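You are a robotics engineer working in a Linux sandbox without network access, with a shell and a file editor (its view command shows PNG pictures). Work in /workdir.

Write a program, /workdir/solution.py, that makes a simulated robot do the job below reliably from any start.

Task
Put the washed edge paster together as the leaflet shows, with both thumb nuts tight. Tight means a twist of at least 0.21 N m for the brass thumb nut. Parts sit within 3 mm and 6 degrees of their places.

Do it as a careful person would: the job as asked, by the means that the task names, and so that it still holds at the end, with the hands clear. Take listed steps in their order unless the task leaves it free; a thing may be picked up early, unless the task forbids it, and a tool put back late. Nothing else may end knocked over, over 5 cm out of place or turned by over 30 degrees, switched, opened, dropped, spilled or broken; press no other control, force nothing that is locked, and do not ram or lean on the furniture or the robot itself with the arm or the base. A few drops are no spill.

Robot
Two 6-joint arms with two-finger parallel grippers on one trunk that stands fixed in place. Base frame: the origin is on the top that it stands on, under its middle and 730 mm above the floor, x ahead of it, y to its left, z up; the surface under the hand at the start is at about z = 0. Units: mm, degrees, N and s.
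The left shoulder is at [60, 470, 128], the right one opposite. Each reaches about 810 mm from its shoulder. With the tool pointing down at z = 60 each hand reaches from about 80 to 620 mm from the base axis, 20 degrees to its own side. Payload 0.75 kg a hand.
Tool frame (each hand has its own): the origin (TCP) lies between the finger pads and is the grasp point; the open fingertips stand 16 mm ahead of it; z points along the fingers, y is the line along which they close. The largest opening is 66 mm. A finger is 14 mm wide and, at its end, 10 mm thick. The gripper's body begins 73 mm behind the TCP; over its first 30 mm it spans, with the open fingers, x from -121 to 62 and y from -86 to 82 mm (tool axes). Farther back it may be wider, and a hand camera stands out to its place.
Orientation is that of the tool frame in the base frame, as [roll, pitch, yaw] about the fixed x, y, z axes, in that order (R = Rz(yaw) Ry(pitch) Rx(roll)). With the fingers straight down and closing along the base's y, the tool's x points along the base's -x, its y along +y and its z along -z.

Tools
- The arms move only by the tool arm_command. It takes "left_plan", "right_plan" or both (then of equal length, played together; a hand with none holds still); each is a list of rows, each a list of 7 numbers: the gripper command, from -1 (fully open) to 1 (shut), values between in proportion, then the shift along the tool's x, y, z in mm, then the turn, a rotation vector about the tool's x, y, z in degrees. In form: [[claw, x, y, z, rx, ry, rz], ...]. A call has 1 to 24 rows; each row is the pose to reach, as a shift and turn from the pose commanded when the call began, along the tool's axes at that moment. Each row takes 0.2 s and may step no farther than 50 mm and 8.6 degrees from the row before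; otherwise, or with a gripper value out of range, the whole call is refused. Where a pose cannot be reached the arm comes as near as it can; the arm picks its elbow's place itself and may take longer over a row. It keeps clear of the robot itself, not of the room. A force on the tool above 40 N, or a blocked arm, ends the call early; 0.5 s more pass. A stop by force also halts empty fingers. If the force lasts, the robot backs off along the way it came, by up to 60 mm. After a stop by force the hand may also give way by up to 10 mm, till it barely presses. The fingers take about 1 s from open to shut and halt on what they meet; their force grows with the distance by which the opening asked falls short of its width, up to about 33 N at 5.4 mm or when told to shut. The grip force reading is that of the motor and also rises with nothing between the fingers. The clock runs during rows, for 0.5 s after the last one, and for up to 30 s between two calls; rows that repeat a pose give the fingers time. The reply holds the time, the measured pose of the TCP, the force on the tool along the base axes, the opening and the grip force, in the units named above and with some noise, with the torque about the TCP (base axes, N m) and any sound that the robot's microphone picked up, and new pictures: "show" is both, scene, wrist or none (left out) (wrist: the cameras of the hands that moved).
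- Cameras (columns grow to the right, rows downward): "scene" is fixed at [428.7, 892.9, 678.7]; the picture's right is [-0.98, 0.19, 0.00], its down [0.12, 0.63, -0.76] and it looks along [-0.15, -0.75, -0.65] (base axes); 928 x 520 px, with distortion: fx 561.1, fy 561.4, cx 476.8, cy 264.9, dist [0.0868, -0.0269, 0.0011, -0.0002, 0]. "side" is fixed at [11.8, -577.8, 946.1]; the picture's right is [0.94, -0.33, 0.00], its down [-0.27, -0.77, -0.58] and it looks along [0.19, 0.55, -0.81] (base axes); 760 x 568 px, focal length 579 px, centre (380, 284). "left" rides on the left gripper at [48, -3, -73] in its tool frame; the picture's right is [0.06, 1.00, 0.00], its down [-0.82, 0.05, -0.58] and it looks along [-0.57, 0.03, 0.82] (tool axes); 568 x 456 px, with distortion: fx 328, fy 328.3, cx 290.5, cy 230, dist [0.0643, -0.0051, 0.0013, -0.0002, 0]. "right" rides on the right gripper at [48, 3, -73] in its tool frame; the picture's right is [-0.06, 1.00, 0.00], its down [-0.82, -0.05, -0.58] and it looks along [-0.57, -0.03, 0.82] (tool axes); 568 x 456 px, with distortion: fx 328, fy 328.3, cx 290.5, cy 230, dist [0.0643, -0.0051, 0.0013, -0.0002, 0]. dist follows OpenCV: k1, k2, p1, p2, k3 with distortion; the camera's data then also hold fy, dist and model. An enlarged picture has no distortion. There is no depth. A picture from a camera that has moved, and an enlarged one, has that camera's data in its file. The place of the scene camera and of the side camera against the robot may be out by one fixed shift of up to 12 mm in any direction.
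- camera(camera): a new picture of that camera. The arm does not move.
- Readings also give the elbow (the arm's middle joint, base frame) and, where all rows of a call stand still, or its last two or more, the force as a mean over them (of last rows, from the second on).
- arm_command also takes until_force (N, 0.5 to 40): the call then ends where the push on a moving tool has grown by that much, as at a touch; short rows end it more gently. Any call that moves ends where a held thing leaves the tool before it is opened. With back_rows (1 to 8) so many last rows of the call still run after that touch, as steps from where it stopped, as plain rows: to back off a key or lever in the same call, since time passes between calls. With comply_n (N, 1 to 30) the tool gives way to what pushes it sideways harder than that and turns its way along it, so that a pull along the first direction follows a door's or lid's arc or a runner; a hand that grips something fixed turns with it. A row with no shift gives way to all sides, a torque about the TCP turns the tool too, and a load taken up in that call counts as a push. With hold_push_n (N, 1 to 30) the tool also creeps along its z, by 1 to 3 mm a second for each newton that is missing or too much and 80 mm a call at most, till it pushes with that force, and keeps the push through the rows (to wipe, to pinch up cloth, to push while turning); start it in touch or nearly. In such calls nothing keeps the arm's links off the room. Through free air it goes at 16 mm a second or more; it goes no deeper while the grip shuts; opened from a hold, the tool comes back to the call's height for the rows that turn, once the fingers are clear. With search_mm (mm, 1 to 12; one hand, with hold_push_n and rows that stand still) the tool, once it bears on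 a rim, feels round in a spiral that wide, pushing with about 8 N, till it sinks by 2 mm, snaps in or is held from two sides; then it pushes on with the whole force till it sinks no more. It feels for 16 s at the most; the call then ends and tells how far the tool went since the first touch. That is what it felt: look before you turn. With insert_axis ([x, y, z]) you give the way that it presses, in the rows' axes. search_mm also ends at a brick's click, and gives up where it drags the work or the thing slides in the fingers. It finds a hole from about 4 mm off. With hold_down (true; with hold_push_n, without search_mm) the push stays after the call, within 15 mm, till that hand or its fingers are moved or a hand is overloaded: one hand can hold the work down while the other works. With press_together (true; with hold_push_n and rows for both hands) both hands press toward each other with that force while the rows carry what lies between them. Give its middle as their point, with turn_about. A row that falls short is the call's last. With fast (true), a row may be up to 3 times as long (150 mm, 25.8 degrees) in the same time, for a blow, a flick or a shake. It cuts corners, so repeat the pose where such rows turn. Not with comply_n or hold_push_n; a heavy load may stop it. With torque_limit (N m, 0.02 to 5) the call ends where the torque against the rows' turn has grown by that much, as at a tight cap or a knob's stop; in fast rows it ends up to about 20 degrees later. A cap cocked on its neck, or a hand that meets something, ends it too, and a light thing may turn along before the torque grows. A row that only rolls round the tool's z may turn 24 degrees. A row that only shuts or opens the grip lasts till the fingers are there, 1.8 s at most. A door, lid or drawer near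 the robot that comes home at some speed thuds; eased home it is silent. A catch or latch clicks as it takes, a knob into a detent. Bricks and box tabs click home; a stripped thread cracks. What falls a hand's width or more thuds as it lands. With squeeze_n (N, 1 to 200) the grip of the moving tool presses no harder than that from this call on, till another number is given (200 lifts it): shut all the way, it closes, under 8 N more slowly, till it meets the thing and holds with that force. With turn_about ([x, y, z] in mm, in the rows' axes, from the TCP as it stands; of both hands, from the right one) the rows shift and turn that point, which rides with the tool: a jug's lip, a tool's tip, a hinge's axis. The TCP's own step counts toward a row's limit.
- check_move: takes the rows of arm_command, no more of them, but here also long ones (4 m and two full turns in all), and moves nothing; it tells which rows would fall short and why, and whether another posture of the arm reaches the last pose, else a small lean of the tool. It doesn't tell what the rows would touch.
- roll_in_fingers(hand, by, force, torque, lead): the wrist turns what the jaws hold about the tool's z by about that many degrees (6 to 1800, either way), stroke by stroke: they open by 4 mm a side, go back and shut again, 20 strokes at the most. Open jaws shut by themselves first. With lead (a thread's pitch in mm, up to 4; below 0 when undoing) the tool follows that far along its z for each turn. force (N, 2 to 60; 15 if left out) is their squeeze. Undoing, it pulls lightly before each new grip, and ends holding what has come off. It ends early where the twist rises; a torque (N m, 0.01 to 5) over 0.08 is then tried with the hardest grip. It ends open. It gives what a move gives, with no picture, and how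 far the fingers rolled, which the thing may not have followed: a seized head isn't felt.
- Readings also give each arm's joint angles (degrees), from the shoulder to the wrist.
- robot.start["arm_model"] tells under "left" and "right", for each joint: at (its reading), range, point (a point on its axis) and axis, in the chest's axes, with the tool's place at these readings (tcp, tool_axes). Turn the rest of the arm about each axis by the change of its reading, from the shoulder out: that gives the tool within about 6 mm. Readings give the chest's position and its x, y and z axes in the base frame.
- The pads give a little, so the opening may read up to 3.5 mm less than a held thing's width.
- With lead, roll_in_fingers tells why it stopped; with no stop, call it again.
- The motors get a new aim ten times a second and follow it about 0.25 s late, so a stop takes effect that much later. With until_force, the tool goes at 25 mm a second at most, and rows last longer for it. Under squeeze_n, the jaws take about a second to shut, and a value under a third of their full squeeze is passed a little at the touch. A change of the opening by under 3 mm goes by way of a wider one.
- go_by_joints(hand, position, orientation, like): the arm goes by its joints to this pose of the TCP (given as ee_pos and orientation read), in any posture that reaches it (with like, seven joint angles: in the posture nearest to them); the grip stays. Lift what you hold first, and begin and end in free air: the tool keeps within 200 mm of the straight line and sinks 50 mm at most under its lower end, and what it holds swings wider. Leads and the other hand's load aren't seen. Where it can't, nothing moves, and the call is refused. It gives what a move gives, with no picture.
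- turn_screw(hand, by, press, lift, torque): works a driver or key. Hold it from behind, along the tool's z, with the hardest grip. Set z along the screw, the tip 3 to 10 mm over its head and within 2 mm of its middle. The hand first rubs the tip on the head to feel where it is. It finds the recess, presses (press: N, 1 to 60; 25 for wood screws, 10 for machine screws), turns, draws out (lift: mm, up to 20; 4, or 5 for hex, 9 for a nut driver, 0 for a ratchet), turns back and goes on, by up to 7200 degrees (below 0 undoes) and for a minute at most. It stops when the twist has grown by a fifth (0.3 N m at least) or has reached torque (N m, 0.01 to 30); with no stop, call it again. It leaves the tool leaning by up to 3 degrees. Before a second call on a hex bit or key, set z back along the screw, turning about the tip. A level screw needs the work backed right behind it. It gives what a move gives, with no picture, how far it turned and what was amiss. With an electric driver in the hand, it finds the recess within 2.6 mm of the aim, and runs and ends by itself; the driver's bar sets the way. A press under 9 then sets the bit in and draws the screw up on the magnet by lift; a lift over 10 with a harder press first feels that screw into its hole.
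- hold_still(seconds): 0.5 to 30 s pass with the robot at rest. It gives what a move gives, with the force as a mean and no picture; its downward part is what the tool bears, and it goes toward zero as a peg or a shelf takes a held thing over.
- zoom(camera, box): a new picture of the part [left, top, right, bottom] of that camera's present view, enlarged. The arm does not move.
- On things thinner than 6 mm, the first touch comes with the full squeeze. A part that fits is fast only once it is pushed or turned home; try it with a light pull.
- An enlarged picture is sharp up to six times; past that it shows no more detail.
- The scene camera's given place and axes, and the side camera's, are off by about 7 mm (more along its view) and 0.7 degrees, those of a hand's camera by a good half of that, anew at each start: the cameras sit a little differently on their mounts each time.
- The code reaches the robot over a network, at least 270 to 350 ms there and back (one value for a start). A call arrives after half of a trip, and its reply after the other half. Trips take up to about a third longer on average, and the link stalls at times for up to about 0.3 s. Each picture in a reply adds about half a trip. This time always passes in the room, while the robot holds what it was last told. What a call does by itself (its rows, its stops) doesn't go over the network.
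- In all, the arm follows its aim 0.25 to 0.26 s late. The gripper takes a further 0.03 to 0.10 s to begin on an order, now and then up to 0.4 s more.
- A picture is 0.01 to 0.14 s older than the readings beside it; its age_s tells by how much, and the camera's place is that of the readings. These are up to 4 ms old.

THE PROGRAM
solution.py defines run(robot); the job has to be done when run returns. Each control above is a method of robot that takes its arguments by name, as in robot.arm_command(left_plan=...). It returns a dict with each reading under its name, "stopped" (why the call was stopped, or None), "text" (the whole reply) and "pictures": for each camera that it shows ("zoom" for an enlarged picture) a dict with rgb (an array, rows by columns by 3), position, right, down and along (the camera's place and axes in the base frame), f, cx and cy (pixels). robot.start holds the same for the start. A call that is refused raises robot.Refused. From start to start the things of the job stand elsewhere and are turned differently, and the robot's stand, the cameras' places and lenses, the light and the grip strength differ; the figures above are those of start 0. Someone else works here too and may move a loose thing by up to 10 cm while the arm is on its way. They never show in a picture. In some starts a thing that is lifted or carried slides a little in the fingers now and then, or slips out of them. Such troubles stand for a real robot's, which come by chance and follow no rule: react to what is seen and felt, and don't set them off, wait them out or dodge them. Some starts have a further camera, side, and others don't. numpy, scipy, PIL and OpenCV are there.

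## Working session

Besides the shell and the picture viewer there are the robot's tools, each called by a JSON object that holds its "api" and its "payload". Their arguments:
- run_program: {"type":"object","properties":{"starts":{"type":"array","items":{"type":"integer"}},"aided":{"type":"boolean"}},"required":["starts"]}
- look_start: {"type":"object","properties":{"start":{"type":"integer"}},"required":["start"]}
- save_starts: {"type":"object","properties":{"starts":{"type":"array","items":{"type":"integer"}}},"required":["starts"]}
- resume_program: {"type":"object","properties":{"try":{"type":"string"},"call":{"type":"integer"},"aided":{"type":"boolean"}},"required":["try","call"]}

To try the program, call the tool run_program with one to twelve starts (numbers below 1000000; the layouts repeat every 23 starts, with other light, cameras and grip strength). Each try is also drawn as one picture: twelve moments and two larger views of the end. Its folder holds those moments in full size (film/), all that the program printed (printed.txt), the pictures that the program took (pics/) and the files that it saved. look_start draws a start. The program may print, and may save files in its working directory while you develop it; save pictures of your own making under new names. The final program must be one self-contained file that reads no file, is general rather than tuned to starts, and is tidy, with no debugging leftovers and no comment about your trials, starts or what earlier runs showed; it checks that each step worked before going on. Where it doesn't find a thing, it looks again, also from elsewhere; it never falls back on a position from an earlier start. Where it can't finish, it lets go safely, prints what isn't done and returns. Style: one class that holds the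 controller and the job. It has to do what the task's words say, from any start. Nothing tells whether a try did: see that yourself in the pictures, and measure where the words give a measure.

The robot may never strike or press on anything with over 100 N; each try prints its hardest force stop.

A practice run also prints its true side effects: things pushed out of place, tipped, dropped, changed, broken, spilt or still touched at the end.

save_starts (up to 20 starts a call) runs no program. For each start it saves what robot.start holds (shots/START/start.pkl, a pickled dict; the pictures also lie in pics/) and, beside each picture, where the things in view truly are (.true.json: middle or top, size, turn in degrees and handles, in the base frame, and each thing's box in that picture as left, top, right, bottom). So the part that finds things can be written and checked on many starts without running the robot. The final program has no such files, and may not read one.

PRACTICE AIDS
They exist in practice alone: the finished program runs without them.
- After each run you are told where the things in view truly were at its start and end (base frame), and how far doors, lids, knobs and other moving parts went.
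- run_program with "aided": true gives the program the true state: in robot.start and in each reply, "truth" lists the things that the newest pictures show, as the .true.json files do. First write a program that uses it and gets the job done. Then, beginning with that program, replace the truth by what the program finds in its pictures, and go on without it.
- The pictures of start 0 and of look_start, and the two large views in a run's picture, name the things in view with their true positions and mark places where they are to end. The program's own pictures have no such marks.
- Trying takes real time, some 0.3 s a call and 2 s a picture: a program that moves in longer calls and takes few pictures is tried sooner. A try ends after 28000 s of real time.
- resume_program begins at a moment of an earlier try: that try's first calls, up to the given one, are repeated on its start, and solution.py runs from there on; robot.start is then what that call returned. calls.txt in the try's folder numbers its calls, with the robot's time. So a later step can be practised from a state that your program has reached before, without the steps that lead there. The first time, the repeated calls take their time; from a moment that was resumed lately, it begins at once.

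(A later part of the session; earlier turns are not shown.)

```bash
cd /workdir; cat src/e_plan.py
```

```text
# ---------------------------------------------------------------- planning

WIDE_OPEN, NUT_OPENING = 66, 42
CRUISE_HEIGHT = 140.0


def raised(pose, height):
    return shift(z=height) @ pose


def lowest_point(shape, pose):
    return (shape.corners @ pose[2, :3]).min() + pose[2, 3]


def highest_point(shape, pose):
    return (shape.corners @ pose[2, :3]).max() + pose[2, 3]


def gap_to(obstacles, shape, pose, far=30.0):
    return min([gap_between(shape, pose, *obstacle, far) for obstacle in obstacles], default=far)


def own_gap(arm, joints, shape, pose):
    """The gap between a shape that this arm carries and its own upper arm."""
    return gap_between(shape, pose, UPPER_ARM, link_poses(arm.shoulder, joints + arm.zeros)[1])


def ways_to_hold(kind, pose):
    """The grasps that come from above and keep off the table: their indices, their twins' and the tool's poses."""
    tools = pose @ kind.twins[:, None] @ kind.grasps
    tilts = np.degrees(np.arccos(np.clip(-tools[..., 2, 2], -1, 1)))
    twins, grasps = np.nonzero((tilts < 67) & (np.abs(tools[..., 2, 1]) < 0.45))
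    tools = tools[twins, grasps]
    floor = np.array([lowest_point(hand_shape(approach_opening(kind, grasp)), tool)
                      for grasp, tool in zip(grasps, tools)])
    costs = (tilts[twins, grasps] / 30) ** 2 + (tools[:, 2, 1] / 0.2) ** 2 + np.exp(-floor / 1.0) + (
        0.5 * kind.costs[grasps])
    keep = floor > 0.3
    return Record(grasps=grasps[keep], twins=twins[keep], tools=tools[keep], costs=costs[keep])


def approach_opening(kind, grasp):
    return int(np.clip(kind.widths[grasp] + 14, 26, WIDE_OPEN))


def release_opening(kind, grasp):
    return int(max(kind.widths[grasp] + 5, 22))


def reach_costs(arm, tools, stroke):
    """The strain of holding the tool there and of lifting it straight up by stroke."""
    return (strain(arm, joints_for(arm, tools)) + strain(arm, joints_for(arm, shift(z=stroke) @ tools))) / 2


def room_cost(arm, tool, opening, obstacles, least):
    """A cost for coming down on this tool pose near the obstacles; infinite where the gap falls under least."""
    hand, gap = hand_shape(opening), 30.0
    for height in (0, 12, 30, 60, 100):
        joints = lean_into_reach(arm, raised(tool, height))
        if joints is None:
            return np.inf
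        pose = tool_at(arm, joints)
        gap = min(gap, gap_to(obstacles, hand, pose, 15.0), own_gap(arm, joints, hand, pose) - 15)
        if gap < least:
            return np.inf
    return 1.5 * np.exp(-(gap - least) / 3)


def make_stop(arm, kind, pose, obstacles, stroke=10.0, seat=False):
    """A place where an arm may take or leave a part, with the cost of each way to hold it there."""
    ways = ways_to_hold(kind, pose)
    return Record(arm=arm, kind=kind, pose=pose, obstacles=obstacles, seat=seat, ways=ways, known={}, stroke=stroke,
                  bounds=ways.costs + reach_costs(arm, ways.tools, stroke))


def best_way(stop, grasp):
    """The least cost of this grasp at the stop, and the pose of the part (one of its twins) that goes with it."""
    if grasp not in stop.known:
        kind, best = stop.kind, (np.inf, None)
        opening = (release_opening if stop.seat else approach_opening)(kind, grasp)
        rows = np.flatnonzero(stop.ways.grasps == grasp)
        if gap_between(hand_shape(release_opening(kind, grasp)), kind.grasps[grasp], kind.shape, np.eye(4)) > 0.8:
            for row in rows[np.argsort(stop.bounds[rows])]:
                if stop.bounds[row] >= best[0]:
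                    break
                cost = stop.bounds[row] + room_cost(stop.arm, stop.ways.tools[row], opening, stop.obstacles,
                                                    0.7 if stop.seat else 2.0)
                if cost < best[0]:
                    best = cost, stop.pose @ kind.twins[stop.ways.twins[row]]
        stop.known[grasp] = best
    return stop.known[grasp]


def least_bounds(stop):
    bounds = np.full(len(stop.kind.grasps), np.inf)
    np.minimum.at(bounds, stop.ways.grasps, stop.bounds)
    return bounds


def best_move(source, target):
    """The best grasp to take a part from one stop to another with the same arm, or None."""
    bounds, best = least_bounds(source) + least_bounds(target), None
    for grasp in np.argsort(bounds):
        if bounds[grasp] >= (best.cost if best else np.inf):
            break
        take_cost, take = best_way(source, grasp)
        leave_cost, leave = best_way(target, grasp) if take is not None else (np.inf, None)
        if take_cost + leave_cost < (best.cost if best else np.inf):
            best = Record(arm=source.arm, grasp=grasp, take=take, leave=leave, cost=take_cost + leave_cost,
                          source=source, target=target)
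    return best


def grasp_costs(stop):
    return np.array([best_way(stop, grasp)[0] if np.isfinite(bound) else np.inf
                     for grasp, bound in enumerate(least_bounds(stop))])


def free_spots(kind, obstacles):
    """Places on the table between the arms where the part may be put down."""
    spots = np.array([(x, y, 0.0) for x in range(70, 520, 30) for y in range(-330, 331, 30)])
    room = np.full(len(spots), 60.0)
    for shape, pose in obstacles:
        for height in (3, 20):
            room = np.minimum(room, -depth_inside(shape, carry(inv(pose), spots + height * Z)))
    return spots[room > min(np.sort(kind.shape.high - kind.shape.low)[1] / 2 + 15, 50)]


def righting_rests(kind, pose):
    """The ways to lie on the table, one move from this pose, that are the fewest further moves from upright."""
    holds = [set(ways_to_hold(kind, rest).grasps) for rest in kind.rests]
    here, level = set(ways_to_hold(kind, pose).grasps), [0]
    for _ in kind.rests:
        near = [kind.rests[k] for k in level if len(holds[k] & here) > 1]
        if near:
            return near
        level = [k for k, hold in enumerate(holds) if any(len(hold & holds[j]) > 1 for j in level)]
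    return []


def relay_moves(sources, targets, obstacles, rests):
    """The first move of the best way by a stop on the table, for a change of hand or of the side that is up.

    Without targets, the best move to any stop with one of these rests."""
    kind = sources[0].kind
    first, last = ([grasp_costs(stop) for stop in stops] for stops in (sources, targets))
    spots, options = free_spots(kind, obstacles), []
    places = np.array([shift(*spot) @ turn(Z, yaw) for spot in spots for yaw in range(0, 360, 20)])
    for rest in rests:
        rest = shift(*-carry(rest, kind.centre) * (1, 1, 0)) @ rest
        ways = ways_to_hold(kind, rest)
        totals = np.full((2, len(places)), np.inf)
        for total, stops, costs in zip(totals, (sources, targets), (first, last)):
            for stop, cost in zip(stops, costs):
                there = cost[ways.grasps] + ways.costs
                rows = [row for row in np.argsort(there)[:40] if np.isfinite(there[row])]
                if rows:
                    reach = reach_costs(stop.arm, places[:, None] @ ways.tools[rows], 10.0)
                    np.minimum(total, (there[rows] + reach).min(axis=1), out=total)
        bounds = (totals.sum(axis=0) if targets else totals[0]) + carry(rest, kind.centre)[2] / 40
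        options += [(bounds[i], places[i] @ rest) for i in np.argsort(bounds)[:600] if np.isfinite(bounds[i])]
    best, tried = None, 0
    for bound, pose in sorted(options, key=lambda option: option[0]):
        if best and (bound >= best.cost or tried > 12):
            break
        gap = gap_to(obstacles, kind.shape, pose)
        if gap < 14:
            continue
        tried += 1
        stops = [make_stop(source.arm, kind, pose, obstacles) for source in sources]
        there = cheapest(best_move(source, stop) for source, stop in zip(sources, stops))
        onward = there
        if there and targets:
            onward = cheapest(best_move(stop, target) for stop, target in zip(stops, targets))
        if onward:
            there.cost += onward.cost + 2 * np.exp(-(gap - 14) / 6)
            best = cheapest([best, there])
    return best


def cheapest(moves):
    return min((move for move in moves if move), key=lambda move: move.cost, default=None)


def between(start, end, step=6.0):
    count = int(np.abs(end - start).max() / step) + 1
    return [start + (end - start) * (k + 1) / count for k in range(count)]


def paced(arm, path, pace):
    """The path cut into rows of at most pace mm and 7.5 degrees, starting and ending gently."""
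    tools = [tool_pose(arm.drawn_shoulder, joints) for joints in path]
    steps = np.array([to_step(inv(a) @ b) for a, b in zip(tools, tools[1:])])
    lengths = np.maximum(np.linalg.norm(steps[:, :3], axis=1) / pace, np.linalg.norm(steps[:, 3:], axis=1) / 7.5)
    lengths[0] = max(lengths[0], 0.5)
    along = np.r_[0, np.cumsum(lengths + 1e-6)]
    speeds = np.ones(int(along[-1]) + (3 if along[-1] > 3 else 1))
    if along[-1] > 3:
        speeds[[0, 1, -2, -1]] = 0.3, 0.7, 0.7, 0.3
    marks = np.r_[0, np.cumsum(speeds)] * along[-1] / speeds.sum()
    return np.transpose([np.interp(marks, along, column) for column in path.T])


def carried_shapes(arm, joints):
    tool = tool_at(arm, joints)
    shapes = [(hand_shape(round(arm.opening)), tool)]
    return shapes + [(arm.load.kind.shape, tool @ arm.load.in_hand)] if arm.load else shapes


def underside(arm, joints):
    return min(lowest_point(*carried) for carried in carried_shapes(arm, joints))


def climb(arm, joints, height):
    """A path straight up from these joints until the hand and its load are all above this height."""
    path, tool = [joints], tool_at(arm, joints)
    for rise in np.arange(10.0, 400.0, 10.0):
        if underside(arm, path[-1]) >= height:
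            break
        higher = lean_into_reach(arm, raised(tool, rise))
        if higher is None:
            break
        path.append(higher)
    return path


def path_gap(arm, path, obstacles):
    return min(min(gap_to(obstacles, *carried), own_gap(arm, joints, *carried), underside(arm, joints) - 90)
               for joints in path for carried in carried_shapes(arm, joints))


def find_route(arm, goal, obstacles):
    """A path of joint angles to the goal: up, across above everything on the table, and down."""
    routes = []
    for height, tuck in ((0, 0), (CRUISE_HEIGHT, 0), (180, 0), (180, 0.4), (230, 0.8)):
        up, down = climb(arm, arm.reading, height), climb(arm, goal, height)[::-1]
        corners = [up[-1]] + [end + tuck * (TUCKED - end) * (0, 1, 1, 1, 1, 0) for end in (up[-1], down[0])] + [down[0]]
        across = [joints for start, end in zip(corners, corners[1:]) if np.any(start != end)
                  for joints in between(start, end)]
        gap = path_gap(arm, [up[-1]] + across, obstacles)
        routes.append((gap, up[1:] + across + down[1:]))
        if gap >= (16 if height else 28):
            return routes[-1][1]
    gap, route = max(routes, key=lambda option: option[0])
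    if gap < 4:
        raise RuntimeError(f"the {arm.hand} hand finds no free way")
    return route


TUCKED = np.array([0.0, -20.0, 100.0, 0.0, 90.0, 0.0])


def looking_postures(arm, targets, distances, slants):
    """All postures on a grid that put a target in the free, upper middle of the hand's picture, and their tools."""
    tools = np.array([turn(Z, bearing) @ turn(Y, slant) @ shift(z=distance) @ DOWN @ turn(Z, roll) @ turn(X, -14)
                      for distance, slant in itertools.product(distances, slants)
                      for bearing in range(0, 360 if slant else 1, 30) for roll in range(0, 360, 30)]) @ inv(arm.mount)
    tools = np.concatenate([shift(*target) @ tools for target in targets])
    joints = joints_for(arm, tools)
    keep = (strain(arm, joints) < 0.9) & (tools[:, 2, 2] < -0.5) & (tools[:, 2, 3] > 175)
    return joints[keep], tools[keep]


def first_free(arm, postures, obstacles):
    """The first of these postures in which the open hand is well clear of everything, or None."""
    hand = hand_shape(WIDE_OPEN)
    for joints in postures:
        tool = tool_at(arm, joints)
        if gap_to(obstacles, hand, tool) > 25 and own_gap(arm, joints, hand, tool) > 25:
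            return joints
    return None


def sight(arm, cameras, places):
    """How well, from 0 to 1, the hand's camera shows each place from each of these poses."""
    fingers = cv2.dilate(outline_mask(arm.lens, finger_shape(WIDE_OPEN), inv(arm.mount)), np.ones((31, 31)))
    seen = np.float32((places - cameras[:, None, :3, 3]) @ cameras[:, :3, :3])
    pixels = project(arm.lens, seen)
    return (in_picture(arm.lens, pixels, 15) & (sample(fingers, pixels) == 0)) * np.minimum(
        460 / np.linalg.norm(seen, axis=2), 1) ** 4


def next_view(arm, places, wanted, distance, obstacles):
    """The posture that shows most of what is still wanted at the places, or None if little is to be gained."""
    rng = np.random.default_rng(0)
    places, wanted = places[wanted > 0.2], wanted[wanted > 0.2]
    if not len(places):
        return None
    postures, tools = looking_postures(arm, rng.permutation(places)[:25], (distance,), (0, 22))
    if not len(postures):
        return None
    gain = np.minimum(sight(arm, tools @ arm.mount, places), wanted).sum(axis=1)
    merit = gain / (1 + strain(arm, postures) / 2 + np.abs(postures - arm.reading).max(axis=1) / 400)
    return first_free(arm, [postures[k] for k in np.argsort(-merit)[:200] if gain[k] > 4], obstacles)


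TABLE = np.array([(x, y, 15.0) for x in range(0, 601, 30) for y in range(-630, 631, 30)])
```

```bash
cd /workdir; cat src/f_find.py; sed -n 1,330p src/g_job.py
```

```text
# ---------------------------------------------------------------- finding things

def place_shot(shot):
    """Work out, by what is known of the arm now, from where a picture was taken."""
    shot.tool = tool_at(shot.arm, shot.joints)
    shot.camera, shot.fingers = shot.tool @ shot.arm.mount, (finger_shape(shot.opening), shot.tool, 1.0)
    return shot


def edge_field(view, blur):
    """The direction of the edges near each pixel, as a doubled angle."""
    slope_x, slope_y = slopes_of(view)
    field = cv2.merge([(slope_x ** 2 - slope_y ** 2).sum(axis=2), 2 * (slope_x * slope_y).sum(axis=2)])
    field /= (slope_x ** 2 + slope_y ** 2).sum(axis=2, keepdims=True) + 0.025 ** 2
    return cv2.GaussianBlur(field, (0, 0), blur) * max(1.0, blur / 1.5)


def covered_pixels(shot, screens):
    mask = np.zeros(shot.view.size[::-1], np.uint8)
    for shape, pose, *_ in screens:
        mask |= outline_mask(shot.view, shape, inv(shot.camera) @ pose)
    return cv2.dilate(mask, np.ones((5, 5))) > 0


def make_clues(shot, kind, tolerance, screens):
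    """What a picture tells about where a thing of this kind may be."""
    view = shot.view
    scale = view.focal[0] / shot.camera[2, 3]
    blur, width = max(1.5, tolerance * scale), min(np.sort(kind.shape.high - kind.shape.low)[1], 60)
    free, tint = ~covered_pixels(shot, [shot.fingers] + screens), colour_mask(view, kind.colour)

    def square(millimetres):
        return np.ones((int(millimetres * scale) | 1,) * 2)

    if kind.colour in GREYS:
        blobs = (np.linalg.norm(edge_field(view, 1.0), axis=2) > 0.4) & (cv2.erode(tint * free, square(6)) > 0.3)
        blobs = cv2.erode(cv2.morphologyEx(np.uint8(blobs), cv2.MORPH_CLOSE, square(1.2 * width)), square(width / 2))
    else:
        blobs = cv2.morphologyEx(np.uint8((tint > 0.5) & free), cv2.MORPH_CLOSE, square(width))
        blobs = cv2.morphologyEx(blobs, cv2.MORPH_OPEN, square(7))
    return Record(view=view, back=inv(shot.camera), blur=blur, blobs=blobs, free=free,
                  field=np.dstack([edge_field(view, blur), free]).astype(np.float32),
                  tint=cv2.GaussianBlur(tint, (0, 0), blur / 2))


def seed_groups(clues, height, spacing):
    """Groups of places at this height where most pictures show a blob, each with the pictures that show it best."""
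    grid = np.stack(np.meshgrid(np.arange(-40, 680, spacing), np.arange(-700, 700, spacing), [height]), -1)[:, :, 0]
    sights, votes = np.zeros((2, len(clues)) + grid.shape[:2], np.float32)
    for clue, sight, vote in zip(clues, sights, votes):
        seen = carry(clue.back, grid)
        pixels = project(clue.view, seen).round().astype(int)
        inside = in_picture(clue.view, pixels) & (np.linalg.norm(seen, axis=-1) < 650)
        columns, rows = pixels[inside].T
        sight[inside] = clue.free[rows, columns] * (400 / np.linalg.norm(seen[inside], axis=1)) ** 2
        vote[inside] = sight[inside] * clue.blobs[rows, columns]
    count, labels = cv2.connectedComponents((votes.sum(axis=0) > 0.5 * sights.sum(axis=0) + 0.1).astype(np.uint8))
    for label in range(1, count):
        group = labels == label
        worth = votes[:, group].sum(axis=1)
        if group.sum() > 3:
            yield grid[group], [clues[k] for k in np.argsort(-worth)[:3] if worth[k] > 0]


def match_places(clue, kind, pose, offsets):
    """How well the picture shows the kind in this pose, shifted by each offset, and how much of it is in view."""
    edges = visible_edges(clue.view, kind.shape, clue.back @ pose, most=60, whole=True)
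    if len(edges.index) < 10:
        return np.zeros((2, len(offsets)))
    seen = np.float32(carry(clue.back @ pose, edges.point)) + np.float32(offsets @ clue.back[:3, :3].T)[:, None]
    pixels = project(clue.view, seen)
    field = sample(clue.field, pixels)
    x, y = edges.normal.T
    own = edges.colour == kind.colour
    inner, beyond = (sample(clue.tint, pixels + k * clue.blur * edges.normal) for k in (-1.3, 1.3))
    score = np.minimum(field[..., 0] * (x * x - y * y) + field[..., 1] * 2 * x * y, 1.0) * (1 - 0.7 * own * (1 - inner))
    if kind.colour not in GREYS:
        score = np.where(own & edges.outer, (score + inner) / 2 - beyond, score)
    shown = in_picture(clue.view, pixels) * field[..., 2]
    return np.array([(score * shown).mean(axis=1), shown.mean(axis=1)])


def propose(shots, kind, rests, screens):
    """Rough poses, the likeliest first, in which a thing of this kind may lie in the pictures."""
    tolerance = max(2.0, kind.shape.radius / 22)
    clues, proposals = [make_clues(shot, kind, tolerance, screens) for shot in shots], []
    for rest in rests:
        mark = carry(rest, kind.mark)
        alike = (np.abs(rest[2, :3] @ kind.twins[:, :3, :3] - rest[2, :3]).max(axis=1) < 0.01).sum()
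        yaws = np.arange(*(kind.yaws or (0, 360 / alike)), np.degrees(2 * tolerance / kind.shape.radius))
        for places, best_clues in seed_groups(clues, mark[2], 1.6 * tolerance):
            middle, best = places.mean(axis=0), Record(score=0.2)
            for yaw in yaws:
                pose = shift(*middle) @ turn(Z, yaw) @ shift(*-mark) @ rest
                total, shown = sum(match_places(clue, kind, pose, places - middle) for clue in best_clues)
                score = total / (shown + 0.3)
                if score.max() > best.score:
                    best = Record(score=score.max(), pose=shift(*places[np.argmax(score)] - middle) @ pose)
            if best.score > 0.2:
                proposals.append(best)
    return sorted(proposals, key=lambda proposal: -proposal.score)


def resting_spread(kind, pose, millimetres, degrees, lift):
    """The spread of a thing that lies on the table. A roller may also rest on something, up to about lift higher."""
    level = inv(pose) @ shift(*carry(pose, kind.centre))
    if kind.round_about is X:
        level = level @ turn(Z, yaw_of(pose))
        return spread_of((millimetres, millimetres, lift), (0.1, lift / 2, degrees), level)
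    return spread_of((millimetres, millimetres, 0.7), (0.4, 0.4, degrees), level)


def confirm(shots, kind, pose, screens):
    """Fit a proposal to the pictures that show it best."""
    views = [(shot.view, shot.camera, [shot.fingers] + screens) for shot in shots]
    worth = []
    for view, camera, blocking in views:
        back = inv(camera)
        edges = visible_edges(view, kind.shape, back @ pose, [(s, back @ p, m) for s, p, m in blocking[:1]], 2000)
        worth.append(edges.outer.sum() / np.linalg.norm(camera[:3, 3] - pose[:3, 3]) ** 2)
    size = max(2.5, kind.shape.radius / 30)
    spread = resting_spread(kind, pose, size, np.degrees(1.3 * size / kind.shape.radius), 8.0)
    fit = fit_shape([views[k] for k in np.argsort(worth)[::-1][:3]], kind.shape, pose, spread, most=250)
    fit.quality = (fit.support + fit.outer_support) / 2 * min(1.0, fit.count / 150) ** 0.5
    return fit


def find_kind(shots, kind, screens, thorough):
    """The best fit of a thing of this kind in the pictures, or None. Unless thorough, a clear upright one will do."""
    fits, behind = [], [screen for screen in screens if screen[0] is not CRADLE.shape]
    for rests in (kind.rests[:1], kind.rests[1:]):
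        if rests and (thorough or not fits or fits[0].quality < 0.6):
            fits += [confirm(shots, kind, proposal.pose, screens)
                     for proposal in propose(shots, kind, rests, behind)[:3 + len(rests)]]
            fits.sort(key=lambda fit: -fit.quality)
    print(f"  {kind.name}:", *(f"{fit.quality:.2f}@{fit.pose[:3, 3].round()}" for fit in fits[:3]))
    return fits[0] if fits and fits[0].quality > (0.55 if kind.colour in GREYS else 0.42) else None


# ---------------------------------------------------------------- the robot and its job

class EdgePasterJob:
    def __init__(self, robot):
        self.robot = robot
        self.troubles = (RuntimeError, robot.Refused)
        self.arms = [make_arm(hand, robot.start) for hand in ("left", "right")]
        self.frame = None
        self.things = []
        self.lost_at = None
        self.frame_in_doubt = False

    # ------------------------------------------------------------ moving

    def note(self, reply):
        for arm in self.arms:
            arm.reading = read_joints(reply, arm.hand, arm.drawn_shoulder)
            arm.opening = max(reply[arm.hand + "_opening"], 0.0)
        return reply

    def resume(self, arm, reply):
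        """After a call that moved the arm by itself, take its aim to be where it stands."""
        sag = gravity_sag(arm.reading)
        measured = "commanded pose is now the measured one" in reply["text"]
        arm.intent, arm.aim = arm.reading, arm.reading - (0 if measured else sag)
        arm.leaning, arm.adrift = np.sign(sag) * measured, True

    def anchor(self, arm):
        """Rows tell only changes of the aim. In free air, tell the arm the aim itself."""
        aim = arm.reading - gravity_sag(arm.reading)
        tool = tool_pose(arm.drawn_shoulder, aim)
        angles = Rotation.from_matrix(tool[:3, :3]).as_euler("xyz", degrees=True)
        try:
            self.note(self.robot.go_by_joints(hand=arm.hand, position=tool[:3, 3].tolist(), orientation=angles.tolist()))
        except self.robot.Refused as refusal:
            print(refusal)
            return
        arm.aim, arm.leaning, arm.adrift = aim, np.zeros(6), False

    def send(self, arm, aims, pace):
        aims = paced(arm, np.array(aims), pace)
        for first in range(0, len(aims) - 1, 22):
            back = inv(tool_pose(arm.drawn_shoulder, aims[first]))
            rows = [[arm.claw] + to_step(back @ tool_pose(arm.drawn_shoulder, aim)).tolist()
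                    for aim in aims[first + 1:first + 23]]
            reply = self.note(self.robot.arm_command(**{arm.hand + "_plan": rows}, show="none"))
            if reply["stopped"]:
                self.resume(arm, reply)
                raise RuntimeError(f"the {arm.hand} hand was stopped: {reply['stopped']}")
        arm.aim = aims[-1]

    def follow(self, arm, path, pace=30.0, touching=False):
        """Lead the joints along a path, at most pace mm a row, aiming past it by their sag and friction.

        In free air the path starts from the readings. In touch it starts from what was last intended, so that
        the arm keeps pressing."""
        if not touching:
            arm.intent = arm.reading
        aims = [arm.aim]
        for joints in path:
            leaning = np.where(np.abs(joints - arm.intent) > 0.03, np.sign(joints - arm.intent), arm.leaning)
            slack = (leaning - arm.leaning) * friction_lag(joints)
            if np.any(slack) and len(aims) == 1:
                aims.append(aims[-1] + 0.8 * slack)
                slack *= 0.2
            aims.append(aims[-1] + joints - arm.intent + slack + gravity_sag(arm.intent) - gravity_sag(joints))
            arm.intent, arm.leaning = joints, leaning
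        self.send(arm, aims, pace)

    def relax(self, arm):
        """Stop pressing, so that the hand does not spring away when it lets go."""
        self.send(arm, [arm.aim, arm.reading - gravity_sag(arm.reading)], 8.0)
        arm.intent, arm.leaning = arm.reading, np.zeros(6)

    def glide(self, arm, tool, pace=12.0, touching=False):
        """Move the tool in a straight line."""
        start = tool_at(arm, arm.intent if touching else arm.reading)
        step = to_step(inv(start) @ tool)
        count = int(max(np.linalg.norm(step[:3]) / 8, np.linalg.norm(step[3:]) / 6)) + 1
        path = [lean_into_reach(arm, start @ from_step(step * (k + 1) / count)) for k in range(count)]
        if any(joints is None for joints in path):
            raise RuntimeError(f"the {arm.hand} hand cannot reach there")
        self.follow(arm, path, pace, touching)

    def ease(self, arm, tool, point=FINGERTIP * Z):
        """Make a last small correction."""
        goal = fine_step(arm, tool, point)
        if goal is None:
            raise RuntimeError(f"the {arm.hand} hand cannot reach there")
        self.follow(arm, [goal], 6.0)

    def travel(self, arm, goal):
        if goal is None:
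            raise RuntimeError(f"the {arm.hand} hand cannot reach there")
        if arm.adrift and underside(arm, arm.reading) > 130:
            self.anchor(arm)
        self.follow(arm, find_route(arm, goal, self.obstacles(arm.load)))

    def set_jaws(self, arm, opening):
        arm.claw = float(np.clip(1 - 2 * opening / WIDE_OPEN, -1, 1))
        self.note(self.robot.arm_command(**{arm.hand + "_plan": [[arm.claw] + [0] * 6]}, show="none"))

    def open_wide(self, arm):
        if not arm.load and (arm.claw > -1 or arm.opening < WIDE_OPEN - 2):
            self.set_jaws(arm, WIDE_OPEN)

    def rise(self, arm):
        """Go straight up, above everything on the table."""
        path = climb(arm, arm.reading, CRUISE_HEIGHT)[1:]
        if path:
            self.follow(arm, path, 12.0)

    def park(self, arm):
        if np.abs(arm.reading - TUCKED).max() > 5:
            self.travel(arm, TUCKED)

    def take_turn(self, arm):
        for other in self.arms:
            if other is not arm:
                self.park(other)

    def obstacles(self, *but):
        things = [(thing.kind.shape, thing.pose) for thing in self.things if not any(thing is other for other in but)]
        if not self.known(LEAFLET):
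            things.append((BACK_OF_TABLE, np.eye(4)))
        return things + [(MAST, np.eye(4))] + [(PEDESTAL, arm.shoulder) for arm in self.arms]

    # ------------------------------------------------------------ looking

    def known(self, kind):
        return [thing for thing in self.things if thing.kind is kind]

    def screens(self, *but):
        return [(shape, pose, 0.7) for shape, pose in self.obstacles(*but) if shape is not BACK_OF_TABLE]

    def look(self, arm):
        view = make_view(self.robot.camera(camera=arm.hand)["pictures"][arm.hand])
        joints = solve_joints(arm.drawn_shoulder, view.pose @ inv(arm.drawn_mount))
        shot = place_shot(Record(view=view, arm=arm, joints=joints, opening=round(arm.opening)))
        if arm.load:
            arm.load.pose = shot.tool @ arm.load.in_hand
        return shot

    def look_around(self, arm, places, shots, need, distance):
        """Add pictures, one at a time, until the places have been seen that well."""
        for _ in range(6):
            wanted = np.full(len(places), need)
            for shot in shots:
                shown = sight(shot.arm, shot.camera[None], places)[0]
                for thing in self.known(FRAME) + self.known(LEAFLET):
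                    back = inv(thing.pose)
                    shown *= ~hidden_by(thing.kind.shape, carry(back, shot.camera[:3, 3]), carry(back, places + 5 * Z))
                wanted -= shown
            goal = next_view(arm, places, wanted, distance, self.obstacles())
            if goal is None:
                return
            self.take_turn(arm)
            self.open_wide(arm)
            self.travel(arm, goal)
            shots.append(self.look(arm))
            yield shots[-1]

    def look_over(self, places, shots, need, distance):
        """Let each arm look at the places on its side."""
        for arm in sorted(self.arms, key=lambda arm: -np.abs(arm.reading - TUCKED).max()):
            reach = np.linalg.norm(places[:, :2] - arm.shoulder[:2, 3], axis=1)
            own = (places[:, 1] * np.sign(arm.shoulder[1, 3]) >= 0) & (reach > 120) & (reach < 680)
            list(self.look_around(arm, places[own], shots, need, distance))

    def fit(self, shot, thing, spread, guess=None):
        return fit_shape([(shot.view, shot.camera, [shot.fingers] + self.screens(thing))], thing.kind.shape,
                         thing.pose if guess is None else guess, spread)

    def refit(self, shot, thing, narrow, wide, guess=None):
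        """Fit a thing that has most likely stayed within the narrow spread, but may have slipped within the wide."""
        stayed = self.fit(shot, thing, narrow, guess)
        slipped = self.fit(shot, thing, wide, guess)
        return slipped if slipped.support > stayed.support + 0.12 else stayed

    def find_frame(self, arm, shots):
        """Look around until a picture shows the frame, and take its rough pose from that."""
        middle = TABLE[np.linalg.norm(TABLE[:, :2] - (290, 0), axis=1) < 230]
        for shot in self.look_around(arm, middle, [], 2.0, 410):
            shots.append(shot)
            guesses = [proposal.pose @ half for proposal in propose([shot], FRAME, FRAME.rests, [])[:2]
                       for half in HALF_TURNS]
            fits = [fit_shape([(shot.view, shot.camera, [shot.fingers])], FRAME.shape, guess,
                              spread_of((5, 5, 12), 3.0)) for guess in guesses]
            best = max(fits, key=lambda fit: fit.support, default=None)
            print("frame:", [round(fit.support, 2) for fit in fits])
            if best and best.support > 0.58 and best.count > 200:
                ray = best.pose[:3, 3] - shot.camera[:3, 3]
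                return shift(*best.pose[:3, 3] - ray * best.pose[2, 3] / ray[2]) @ turn(Z, yaw_of(best.pose))
        return None

    def circle_frame(self, arm):
        """Pictures of the frame from six postures that differ as much as may be."""
        self.take_turn(arm)
        self.open_wide(arm)
        postures = looking_postures(arm, [self.frame.pose[:3, 3] + 30 * Z], (290, 340), (0, 15, 32))[0]
        chosen, apart, shots = [], 1000 - strain(arm, postures), []
        for _ in range(6):
            joints = first_free(arm, postures[np.argsort(-apart)], self.obstacles())
            if joints is None:
                raise RuntimeError(f"the {arm.hand} hand cannot get a look at the frame")
            chosen.append(joints)
            apart = np.minimum(apart, np.linalg.norm((postures - joints) * (1, 1, 1, 1, 1, 0.3), axis=1))
        while chosen:
            self.travel(arm, chosen.pop(int(np.argmin([np.abs(goal - arm.reading).max() for goal in chosen]))))
            shots.append(self.look(arm))
        return shots

    def calibrate(self, arm, shots, sightings):
        """Learn how the camera sits on the hand from the fingertips, and how the arm truly stands from the frame."""
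        fingers = fit_shape([(shot.view, arm.drawn_mount, []) for shot in shots], OPEN_TIPS, np.eye(4),
                            spread_of(3.5, 0.3, arm.drawn_mount))
        print(f"{arm.hand} fingers: {fingers.support:.2f}")
        if fingers.support > 0.5:
            arm.mount = inv(fingers.pose) @ arm.drawn_mount
        before = len(sightings)
        self.frame.pose, covariance = fit_errors(self.arms, sightings, self.frame.pose)
        for shot in shots:
            effects = error_effects(self.arms, arm, shot.joints, self.frame.pose)
            spread = root_of(effects @ covariance @ effects.T + np.diag([2] * 3 + [0.2] * 3))
            fit = self.fit(place_shot(shot), self.frame, spread)
            print(f"{arm.hand} calibration: {fit.support:.2f}", to_step(inv(self.frame.pose) @ fit.pose).round(1))
            if fit.support > 0.5:
                sightings.append((arm, shot.joints, inv(shot.camera) @ fit.pose, fit.covariance))
                self.frame.pose, covariance = fit_errors(self.arms, sightings, self.frame.pose)
        print(f"{arm.hand} errors {np.linalg.norm(arm.errors):.1f}", self.frame.pose[:2, 3], yaw_of(self.frame.pose))
        return len(sightings) - before >= 4 and np.linalg.norm(arm.errors) < 8

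    def survey(self):
        """Find the frame, calibrate both arms on it, and find everything else."""
        for first in self.arms * 2:
            shots, sightings, self.things = [], [], []
            pose = self.find_frame(first, shots)
            if pose is None:
                continue
            self.frame = make_thing(FRAME, pose)
            self.things.append(self.frame)
            for arm in sorted(self.arms, key=lambda arm: arm is not first):
                shots += self.circle_frame(arm)
                if not self.calibrate(arm, shots[-6:], sightings):
                    break
            else:
                shots = [place_shot(shot) for shot in shots]
                for need in (1.0, 2.0, 3.0):
                    self.look_over(TABLE, shots, need, 410)
                    if self.take_stock(shots, STOCK, need > 1):
                        break
                return True
            for arm in self.arms:
                with_errors(arm, 0 * arm.errors)
        raise RuntimeError("the frame was not found")

    def take_stock(self, shots, stock, thorough):
        """Find in the pictures what is missing of the stock. Tells whether all of it is known now."""
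        for kind, count in stock:
            while len(self.known(kind)) < count:
                fit = find_kind(shots, kind, self.screens(), thorough or kind is NUT)
                if fit is None:
                    break
                self.things.append(make_thing(kind, fit.pose))
        return all(len(self.known(kind)) >= count for kind, count in stock)

    def forget(self, thing):
        self.things = [other for other in self.things if other is not thing]
        self.lost_at = thing.pose[:2, 3]

    def search(self, kind):
        """Look for what is missing of a kind, in ever wider circles round where it was last known to be."""
        shots, stock = [], [entry for entry in STOCK if entry[0] is kind]
        distances = np.linalg.norm(TABLE[:, :2] - (0 if self.lost_at is None else self.lost_at), axis=1)
        for radius, need, distance in ((130, 1.5, 300), (280, 1.5, 380), (2000, 1.0, 410), (2000, 2.5, 340)):
            self.look_over(TABLE[distances < radius], shots, need, distance)
            if shots and self.take_stock(shots, stock, True):
                return

    def find_moved_frame(self):
        """Look from above for the frame, which is not where it was."""
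        parts, shots = [thing for thing in self.things if thing.seat], []
        for need in (1.5, 3.0):
            self.look_over(TABLE[np.linalg.norm(TABLE[:, :2] - self.frame.pose[:2, 3], axis=1) < 200], shots, need, 380)
            others = self.screens(self.frame, *parts)
            for proposal in propose(shots, FRAME, FRAME.rests, others):
                change = proposal.pose @ inv(self.frame.pose)
                mounted = [(part.kind.shape, change @ part.pose, 2.0) for part in parts]
                fit = confirm(shots, FRAME, proposal.pose, others + mounted)
                if fit.quality > 0.55:
                    self.move_frame(fit.pose)
                    return
        raise RuntimeError("the frame was not found again")

    def move_frame(self, pose):
        change = pose @ inv(self.frame.pose)
        for thing in self.things:
            if thing is self.frame or thing.seat:
                thing.pose = change @ thing.pose

    def refit_frame(self, shot):
        """Update the frame's pose, and that of the parts in it, from a close picture."""
        flat = shift(*self.frame.pose[:2, 3]) @ turn(Z, yaw_of(self.frame.pose))
        fit = self.refit(shot, self.frame, spread_of(0.5, (0.1, 0.1, 0.2)), spread_of((5, 5, 0.7), (0.2, 0.2, 2.5)), flat)
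        print(f"  frame: {fit.support:.2f} of {fit.count}", to_step(inv(flat) @ fit.pose).round(1))
        if fit.count < 40:
            return
        if fit.support < 0.42:
            self.frame_in_doubt = True
            raise RuntimeError("the frame is not where it was")
        self.move_frame(fit.pose)

    def refit_loose(self, shot, thing):
        """Update the pose of a part that lies about where it is thought to."""
        fit = self.fit(shot, thing, resting_spread(thing.kind, thing.pose, 4, min(6, 300 / thing.kind.shape.radius), 2))
        print(f"  {thing.kind.name}: {fit.support:.2f} of {fit.count}", to_step(inv(thing.pose) @ fit.pose).round(1))
        if fit.support < 0.45:
            return False
        thing.pose = fit.pose
        return True

    def refit_load(self, shot, arm):
        """Update how the part sits between the fingers."""
        thing = arm.load
        pads = inv(thing.in_hand) @ shift(PAD_MIDDLE, 0, FINGERTIP - 4)
        fit = self.refit(shot, thing, spread_of((1.0, 0.4, 0.5), (0.5, 2.0, 0.5), pads),
                         spread_of((5, 0.5, 4), (1, 10, 1), pads))
        print(f"  held {thing.kind.name}: {fit.support:.2f} of {fit.count}",
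```

```bash
cd /workdir; sed -n 330,720p src/g_job.py
```

```text
        print(f"  held {thing.kind.name}: {fit.support:.2f} of {fit.count}",
              to_step(inv(shot.tool) @ fit.pose @ inv(thing.in_hand)).round(1), arm.opening)
        if not self.holds(arm, thing) or fit.support < 0.3:
            raise RuntimeError(f"the {thing.kind.name} is not in the fingers as it should be")
        thing.pose, thing.in_hand = fit.pose, inv(shot.tool) @ fit.pose

    # ------------------------------------------------------------ handling parts

    def stops_for(self, thing, seat, entry):
        kind, obstacles = thing.kind, self.obstacles(thing)
        place, stroke = self.frame.pose @ shift(*seat), entry - seat[2] + 6
        return ([make_stop(arm, kind, thing.pose, obstacles) for arm in self.arms],
                [make_stop(arm, kind, place, obstacles, stroke, True) for arm in self.arms])

    def plan_move(self, things, seats, entry):
        """Pair the loose parts with the free seats. Gives a part, its seat and the next move that brings it nearer."""
        pairs = {}
        for (i, thing), (j, seat) in itertools.product(enumerate(things), enumerate(seats)):
            sources, targets = self.stops_for(thing, seat, entry)
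            move = cheapest(best_move(source, target) for source, target in zip(sources, targets))
            pairs[i, j] = Record(thing=thing, seat=seat, sources=sources, targets=targets, move=move,
                                 cost=min(move.cost, 12.0) if move else 12.0)
        pair = pairs[min(pairs, key=lambda key: 1.01 * pairs[key].cost + sum(
            other.cost for (i, j), other in pairs.items() if i != key[0] and j != key[1]))]
        kind, obstacles, move = pair.thing.kind, self.obstacles(pair.thing), pair.move
        if pair.cost > 5:
            relay = relay_moves(pair.sources, pair.targets, obstacles, kind.rests)
            if relay and (move is None or relay.cost + 3 < move.cost):
                move = relay
        move = move or relay_moves(pair.sources, [], obstacles, righting_rests(kind, pair.thing.pose))
        if move is None:
            self.forget(pair.thing)
            raise RuntimeError(f"no hand can take the {kind.name} to its place")
        print(f"{kind.name}: {move.arm.hand} hand, cost {move.cost:.1f}, to the {'frame' if move.target.seat else 'table'}")
        return pair.thing, pair.seat, move

    def holds(self, arm, thing):
        return -4.5 < arm.opening - thing.kind.widths[thing.grasp] < 2.5

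    def grip(self, arm, thing, opening):
        """Come down on a part from just above it, and shut the fingers on it."""
        grasp = thing.kind.grasps[thing.grasp]
        tool = thing.pose @ grasp
        self.set_jaws(arm, opening)
        for height in (max(tool_at(arm, arm.reading)[2, 3] - tool[2, 3] - 12, 12), 6, 2):
            self.glide(arm, raised(tool, height))
        self.ease(arm, raised(tool, 0.4))
        print("  at the part", to_step(inv(tool) @ tool_at(arm, arm.reading)).round(1))
        self.set_jaws(arm, 0)
        print(f"  closed to {arm.opening:.1f} on {thing.kind.widths[thing.grasp]}")
        if not self.holds(arm, thing):
            self.set_jaws(arm, opening)
            self.forget(thing)
            raise RuntimeError(f"the fingers missed the {thing.kind.name}")
        miss = to_step(inv(tool_at(arm, arm.reading)) @ tool) * (1, 0, 1, 0, 1, 0)
        thing.in_hand, arm.load = from_step(miss) @ inv(grasp), thing

    def pick(self, thing, move):
        arm, kind = move.arm, thing.kind
        thing.pose, thing.grasp = move.take, move.grasp
        tool = thing.pose @ kind.grasps[move.grasp]
        rise = highest_point(kind.shape, thing.pose) + 25 - lowest_point(hand_shape(WIDE_OPEN), tool)
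        self.take_turn(arm)
        self.open_wide(arm)
        self.travel(arm, lean_into_reach(arm, raised(tool, rise)))
        if not self.refit_loose(self.look(arm), thing):
            self.forget(thing)
            raise RuntimeError(f"the {kind.name} is not where it was")
        self.grip(arm, thing, approach_opening(kind, move.grasp))
        thing.origin = thing.pose
        self.bring_load(arm, raised(thing.pose, 22), 8.0)
        self.refit_load(self.look(arm), arm)

    def load_miss(self, arm, pose):
        """The step, in base axes, from the pose that the load should have to the one that it has."""
        held = tool_at(arm, arm.reading) @ arm.load.in_hand
        return np.r_[held[:3, 3] - pose[:3, 3], to_step(held @ inv(pose))[3:]]

    def bring_load(self, arm, pose, pace=6.0, touching=False):
        self.glide(arm, pose @ inv(arm.load.in_hand), pace, touching)
        print(f"    z {pose[2, 3]:.1f} miss", self.load_miss(arm, pose).round(1))

    def let_go(self, arm):
        thing = arm.load
        thing.pose = tool_at(arm, arm.reading) @ thing.in_hand
        self.relax(arm)
        self.set_jaws(arm, release_opening(thing.kind, thing.grasp))
        arm.load = None
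        rise = highest_point(thing.kind.shape, thing.pose) + 8 - underside(arm, arm.reading)
        self.glide(arm, raised(tool_at(arm, arm.reading), rise), 6.0)

    def put_down(self, arm, pose):
        thing = arm.load
        self.travel(arm, lean_into_reach(arm, raised(pose, 30) @ inv(thing.in_hand)))
        self.refit_load(self.look(arm), arm)
        for height in (8, 3, -1.5):
            self.bring_load(arm, raised(pose, height))
        self.let_go(arm)
        thing.pose, thing.seat = shift(*(thing.pose - pose)[:2, 3]) @ pose, None

    def line_up(self, arm, place):
        """Bring the load to 2 mm over the place, looking on the way. place gives the pose for a height."""
        self.bring_load(arm, place(12), 12.0)
        shot = self.look(arm)
        self.refit_load(shot, arm)
        self.refit_frame(shot)
        self.bring_load(arm, place(6))
        for height in (3.5, 2.5, 2.0):
            self.ease(arm, place(height) @ inv(arm.load.in_hand), arm.load.in_hand[:3, 3])
            miss = self.load_miss(arm, place(height))
            print(f"    ease {height} miss", miss.round(1))
            if np.linalg.norm(miss[:2]) < 0.6:
                break

    def sink(self, arm, pose):
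        """Press the load down to a pose, circling with it where it sticks. Tells whether it got there."""
        for press, radius in ((3, 0), (7, 0), (9, 2.5), (10, 4.5)):
            if radius:
                self.circle_load(arm, raised(pose, -press), radius)
            else:
                self.bring_load(arm, raised(pose, -press), 4.0, True)
            if self.load_miss(arm, pose)[2] < 0:
                return True
        return False

    def circle_load(self, arm, pose, radius):
        phases = np.linspace(0, 1, 25)[1:]
        offsets = radius * np.abs(np.sin(np.pi * phases)) ** 0.5 * np.exp(4j * np.pi * phases)
        path = [lean_into_reach(arm, shift(offset.real, offset.imag) @ pose @ turn(Z, 0.5 * offset.real)
                                @ inv(arm.load.in_hand)) for offset in offsets]
        self.follow(arm, [joints for joints in path if joints is not None], 4.0, True)
        print("    circled", radius, self.load_miss(arm, pose).round(1))

    def seat_pose(self, seat, twin, height=None):
        return self.frame.pose @ shift(seat[0], seat[1], seat[2] if height is None else height) @ twin

    def insert(self, arm, seat, twin, entry):
        """Carry the load over its seat, see that the frame is still there, and set the load in."""
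        thing = arm.load
        above = functools.partial(self.seat_pose, seat, twin)
        clear = 130 - lowest_point(thing.kind.shape, twin)
        self.travel(arm, lean_into_reach(arm, above(max(entry + 24, clear)) @ inv(thing.in_hand)))
        if clear > entry + 24:
            shot = self.look(arm)
            self.refit_load(shot, arm)
            self.refit_frame(shot)
            self.bring_load(arm, above(entry + 24), 20.0)
        for _ in range(3):
            self.line_up(arm, lambda height: above(entry + height))
            if self.sink(arm, above(entry - 4)) and self.sink(arm, above(seat[2] + 1.5)):
                self.let_go(arm)
                thing.pose, thing.seat, thing.twin, thing.arm = above(), seat, twin, arm
                return
            self.relax(arm)
            self.bring_load(arm, above(entry + 22))
        self.frame_in_doubt = True
        raise RuntimeError(f"the {thing.kind.name} does not go in")

    def measure_seated(self, thing, arm, spread):
        """Fit a part that has been set into the frame: from above it and, if that shows too little, from aside."""
        self.take_turn(arm)
        self.rise(arm)
        self.open_wide(arm)
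        for attempt in range(3):
            if attempt:
                postures = looking_postures(arm, [thing.pose[:3, 3]], (200, 250), (20, 35))[0]
                change = np.abs(postures - arm.reading).max(axis=1)
                self.travel(arm, first_free(arm, postures[np.argsort(np.abs(change - 80))], self.obstacles()))
            shot = self.look(arm)
            self.refit_frame(shot)
            fit = self.refit(shot, thing, spread, 3.5 * spread)
            print(f"  seated {thing.kind.name}: {fit.support:.2f} of {fit.count}",
                  to_step(inv(thing.pose) @ fit.pose).round(1))
            if fit.support > 0.4 and fit.count > 40:
                return fit.pose
        self.forget(thing)
        raise RuntimeError(f"the {thing.kind.name} is not in its place")

    def check_seated(self, thing, entry):
        """See that a part sits in its place. If it does not, take it up and set it in again."""
        arm, kind = thing.arm, thing.kind
        thing.pose = self.measure_seated(thing, arm, spread_of((1, 1, 1.5), (1.5, 1.5, 1.5)))
        off = to_step(inv(self.seat_pose(thing.seat, thing.twin)) @ thing.pose)
        if np.linalg.norm(off[:3]) < 2.4 and np.linalg.norm(off[3:]) < 4.5:
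            thing.pose, thing.done = self.seat_pose(thing.seat, thing.twin), True
            return
        print(f"The {kind.name} does not sit right.")
        tool = thing.pose @ kind.grasps[thing.grasp]
        self.set_jaws(arm, release_opening(kind, thing.grasp) + 3)
        self.travel(arm, lean_into_reach(arm, raised(tool, 128 - lowest_point(hand_shape(WIDE_OPEN), tool))))
        self.grip(arm, thing, release_opening(kind, thing.grasp) + 3)
        self.bring_load(arm, raised(thing.pose, entry + 15 - thing.seat[2]))
        self.insert(arm, thing.seat, thing.twin, entry)

    # ------------------------------------------------------------ the nuts

    def roll(self, arm, degrees, step, **limit):
        """Turn the wrist alone, by at most 24 steps. Gives the twist that then opposes tightening."""
        count = min(int(abs(degrees) / step) + 1, 24)
        degrees = float(np.clip(degrees, -count * step, count * step))
        rows = [[arm.claw, 0, 0, 0, 0, 0, degrees * (k + 1) / count] for k in range(count)]
        reply = self.note(self.robot.arm_command(**{arm.hand + "_plan": rows}, show="none", **limit))
        arm.aim, arm.intent = arm.aim + degrees * np.eye(6)[5], arm.reading
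        if reply["stopped"]:
            print("    ", reply["stopped"])
            self.resume(arm, reply)
        return Record(stopped=reply["stopped"],
                      twist=-tool_at(arm, arm.reading)[:3, 2] @ reply[arm.hand + "_wrist_torque"])

    def nut_grip(self, nut, foot):
        return self.frame.pose @ shift(nut.seat[0], nut.seat[1], foot + 6.5 + FINGERTIP) @ DOWN

    def plan_strokes(self, nut):
        """The arm that best reaches a nut from above, and the widest span through which its wrist can turn there."""
        options = []
        for arm in self.arms:
            tool = self.nut_grip(nut, nut.seat[2])
            postures = [lean_into_reach(arm, tool @ turn(Z, half), 9.0) for half in (0, 180)]
            for joints in [joints for joints in postures if joints is not None][:1]:
                spans = [[]]
                for wrist in range(-160, 161, 10):
                    pose = tool_at(arm, np.r_[joints[:5], wrist])
                    if gap_to(self.obstacles(nut), hand_shape(NUT_OPENING), pose, 10.0) > 6:
                        spans[-1].append(wrist)
                    else:
                        spans.append([])
                span = max(spans, key=len)
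                if len(span) > 8:
                    cost = strain(arm, np.r_[joints[:5], 0]) + 20 / len(span) + 500 * (1 + pose[2, 2])
                    options.append(Record(arm=arm, cost=cost, first=span[0], last=span[-1],
                                          start=np.r_[joints[:5], span[0]]))
        if not options:
            raise RuntimeError("no hand can turn the thumb nut")
        return cheapest(options)

    def centre_on_nut(self, arm, nut, foot, heights):
        """Bring the open fingers round the nut, by way of these heights over it, without turning the wrist."""
        for height in heights:
            tool, now = raised(self.nut_grip(nut, foot), height), tool_at(arm, arm.reading)
            tool = tool @ turn(Z, yaw_of(inv(tool) @ now))
            miss = (now - tool)[:3, 3]
            print("    at the nut", miss.round(1))
            if np.linalg.norm(miss) > 5:
                self.glide(arm, tool, 6.0)
            elif np.linalg.norm(miss[:2]) > 1.0 or abs(miss[2]) > 1.5:
                self.ease(arm, tool)

    def pull_tight(self, arm, idle, last):
        """Turn on in small steps. Gives the highest twist, beyond that of the idle wrist, that the nut has taken."""
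        twists = []
        while arm.aim[5] < last + 3 and len(twists) < 24:
            twists.append(self.roll(arm, 2.5, 24).twist - idle)
            if min(twists[-2:]) > 1.4 * TIGHT or twists[-1] > 2 * TIGHT or (len(twists) > 5 and max(twists) < 0.08):
                break
        print("    twists", np.round(twists, 2))
        return max(twists, default=0.0)

    def screw_down(self, nut):
        """Run a nut down its stud, stroke by stroke, until it is tight, and see that it sits on the keeper plate."""
        strokes = self.plan_strokes(nut)
        arm, foot = strokes.arm, nut.pose[2, 3]
        self.take_turn(arm)
        self.open_wide(arm)
        self.travel(arm, lean_into_reach(arm, raised(tool_at(arm, strokes.start), 30)))
        self.refit_frame(self.look(arm))
        self.set_jaws(arm, NUT_OPENING)
        self.centre_on_nut(arm, nut, foot, (12, 5, 1))
        idle, turned, twists = [0.05], 0.0, [0.0]
        while max(twists) < 1.4 * TIGHT and sum(twist > 1.15 * TIGHT for twist in twists) < 2 and turned < 8 * 360:
            self.roll(arm, strokes.first - arm.aim[5], 23)
            self.centre_on_nut(arm, nut, foot, (0, 0))
            self.set_jaws(arm, 0)
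            if not self.holds(arm, nut):
                break
            start, felt = arm.reading[5], Record(stopped=None)
            while arm.aim[5] < strokes.last - 1 and not felt.stopped:
                felt = self.roll(arm, strokes.last - arm.aim[5], 20 if foot > KEEPER_TOP + 2.5 else 8, torque_limit=0.14)
                print(f"    wrist {arm.reading[5]:.0f} twist {felt.twist:.2f} foot {foot:.1f}")
                if not felt.stopped and felt.twist < 0.15:
                    idle.append(felt.twist)
            if felt.stopped:
                twists.append(self.pull_tight(arm, np.median(idle), strokes.last))
            turned += max(arm.reading[5] - start, 120)
            foot = max(foot - THREAD_PITCH * (arm.reading[5] - start) / 360, KEEPER_TOP)
            self.relax(arm)
            self.set_jaws(arm, NUT_OPENING)
        self.set_jaws(arm, NUT_OPENING)
        self.glide(arm, raised(tool_at(arm, arm.reading), 20), 6.0)
        nut.pose = self.seat_pose(nut.seat, nut.twin, foot)
        foot = self.measure_seated(nut, arm, spread_of((0.3, 0.3, 1.5), 0.5))[2, 3] - self.frame.pose[2, 3]
        nut.pose = self.seat_pose(nut.seat, nut.twin, np.clip(foot, KEEPER_TOP, nut.seat[2]))
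        if max(twists) < 1.15 * TIGHT or foot > KEEPER_TOP + 2.5:
            raise RuntimeError("the thumb nut is not tight yet")
        nut.tight = True

    # ------------------------------------------------------------ the job

    def recover(self):
        """After any trouble: both hands empty and above the things, and the frame's place known."""
        for arm in self.arms:
            thing = arm.load
            if thing:
                self.relax(arm)
                if not self.holds(arm, thing):
                    self.drop_load(arm)
            elif arm.claw == 1:
                self.set_jaws(arm, arm.opening + 10)
            self.rise(arm)
        if self.frame_in_doubt:
            self.find_moved_frame()
            self.frame_in_doubt = False
        for arm in self.arms:
            if arm.load:
                self.put_down(arm, arm.load.origin)

    def drop_load(self, arm):
        thing, arm.load = arm.load, None
        thing.pose = tool_at(arm, arm.reading) @ thing.in_hand
        self.forget(thing)

    def advance(self, kind, seats, entry):
        """Do the next thing that a step of the leaflet needs. Tells whether the step is complete."""
        for thing in self.known(kind):
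            if thing.seat and not thing.done:
                self.check_seated(thing, entry)
                return False
            if thing.seat and kind is NUT and not thing.tight:
                self.screw_down(thing)
                return False
        seats = [seat for seat in seats if all(thing.seat != seat for thing in self.known(kind))]
        if not seats:
            return True
        if all(thing.seat for thing in self.known(kind)):
            self.search(kind)
        things = [thing for thing in self.known(kind) if not thing.seat]
        if not things:
            raise RuntimeError(f"the {kind.name} was not found")
        thing, seat, move = self.plan_move(things, seats, entry)
        twin = inv(self.frame.pose @ shift(*seat)) @ move.leave
        self.pick(thing, move)
        if move.target.seat:
            self.insert(move.arm, seat, twin, entry)
        else:
            self.put_down(move.arm, move.leave)
        return False

    def persist(self, action, tries):
        """Repeat an action until it says that it is complete, recovering from troubles in between."""
        troubled = False
        for _ in range(tries):
            try:
                if troubled:
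                    self.recover()
                troubled = False
                if action():
                    return True
            except self.troubles as trouble:
                print(f"Trouble: {trouble}.")
                troubled = True
        return False

    def withdraw(self):
        self.recover()
        for arm in self.arms:
            self.open_wide(arm)
            self.park(arm)
        return True

    def run(self):
        steps = list(STEPS)
        if self.persist(self.survey, 2):
            while steps and self.persist(functools.partial(self.advance, *steps[0]), 8 + 8 * len(steps[0][1])):
                steps.pop(0)
        self.persist(self.withdraw, 3)
        if steps:
            print("Not done:", ", ".join(kind.name for kind, _, _ in steps))
        else:
            print("The edge paster is put together, and both thumb nuts are tight.")


def run(robot):
    EdgePasterJob(robot).run()
```

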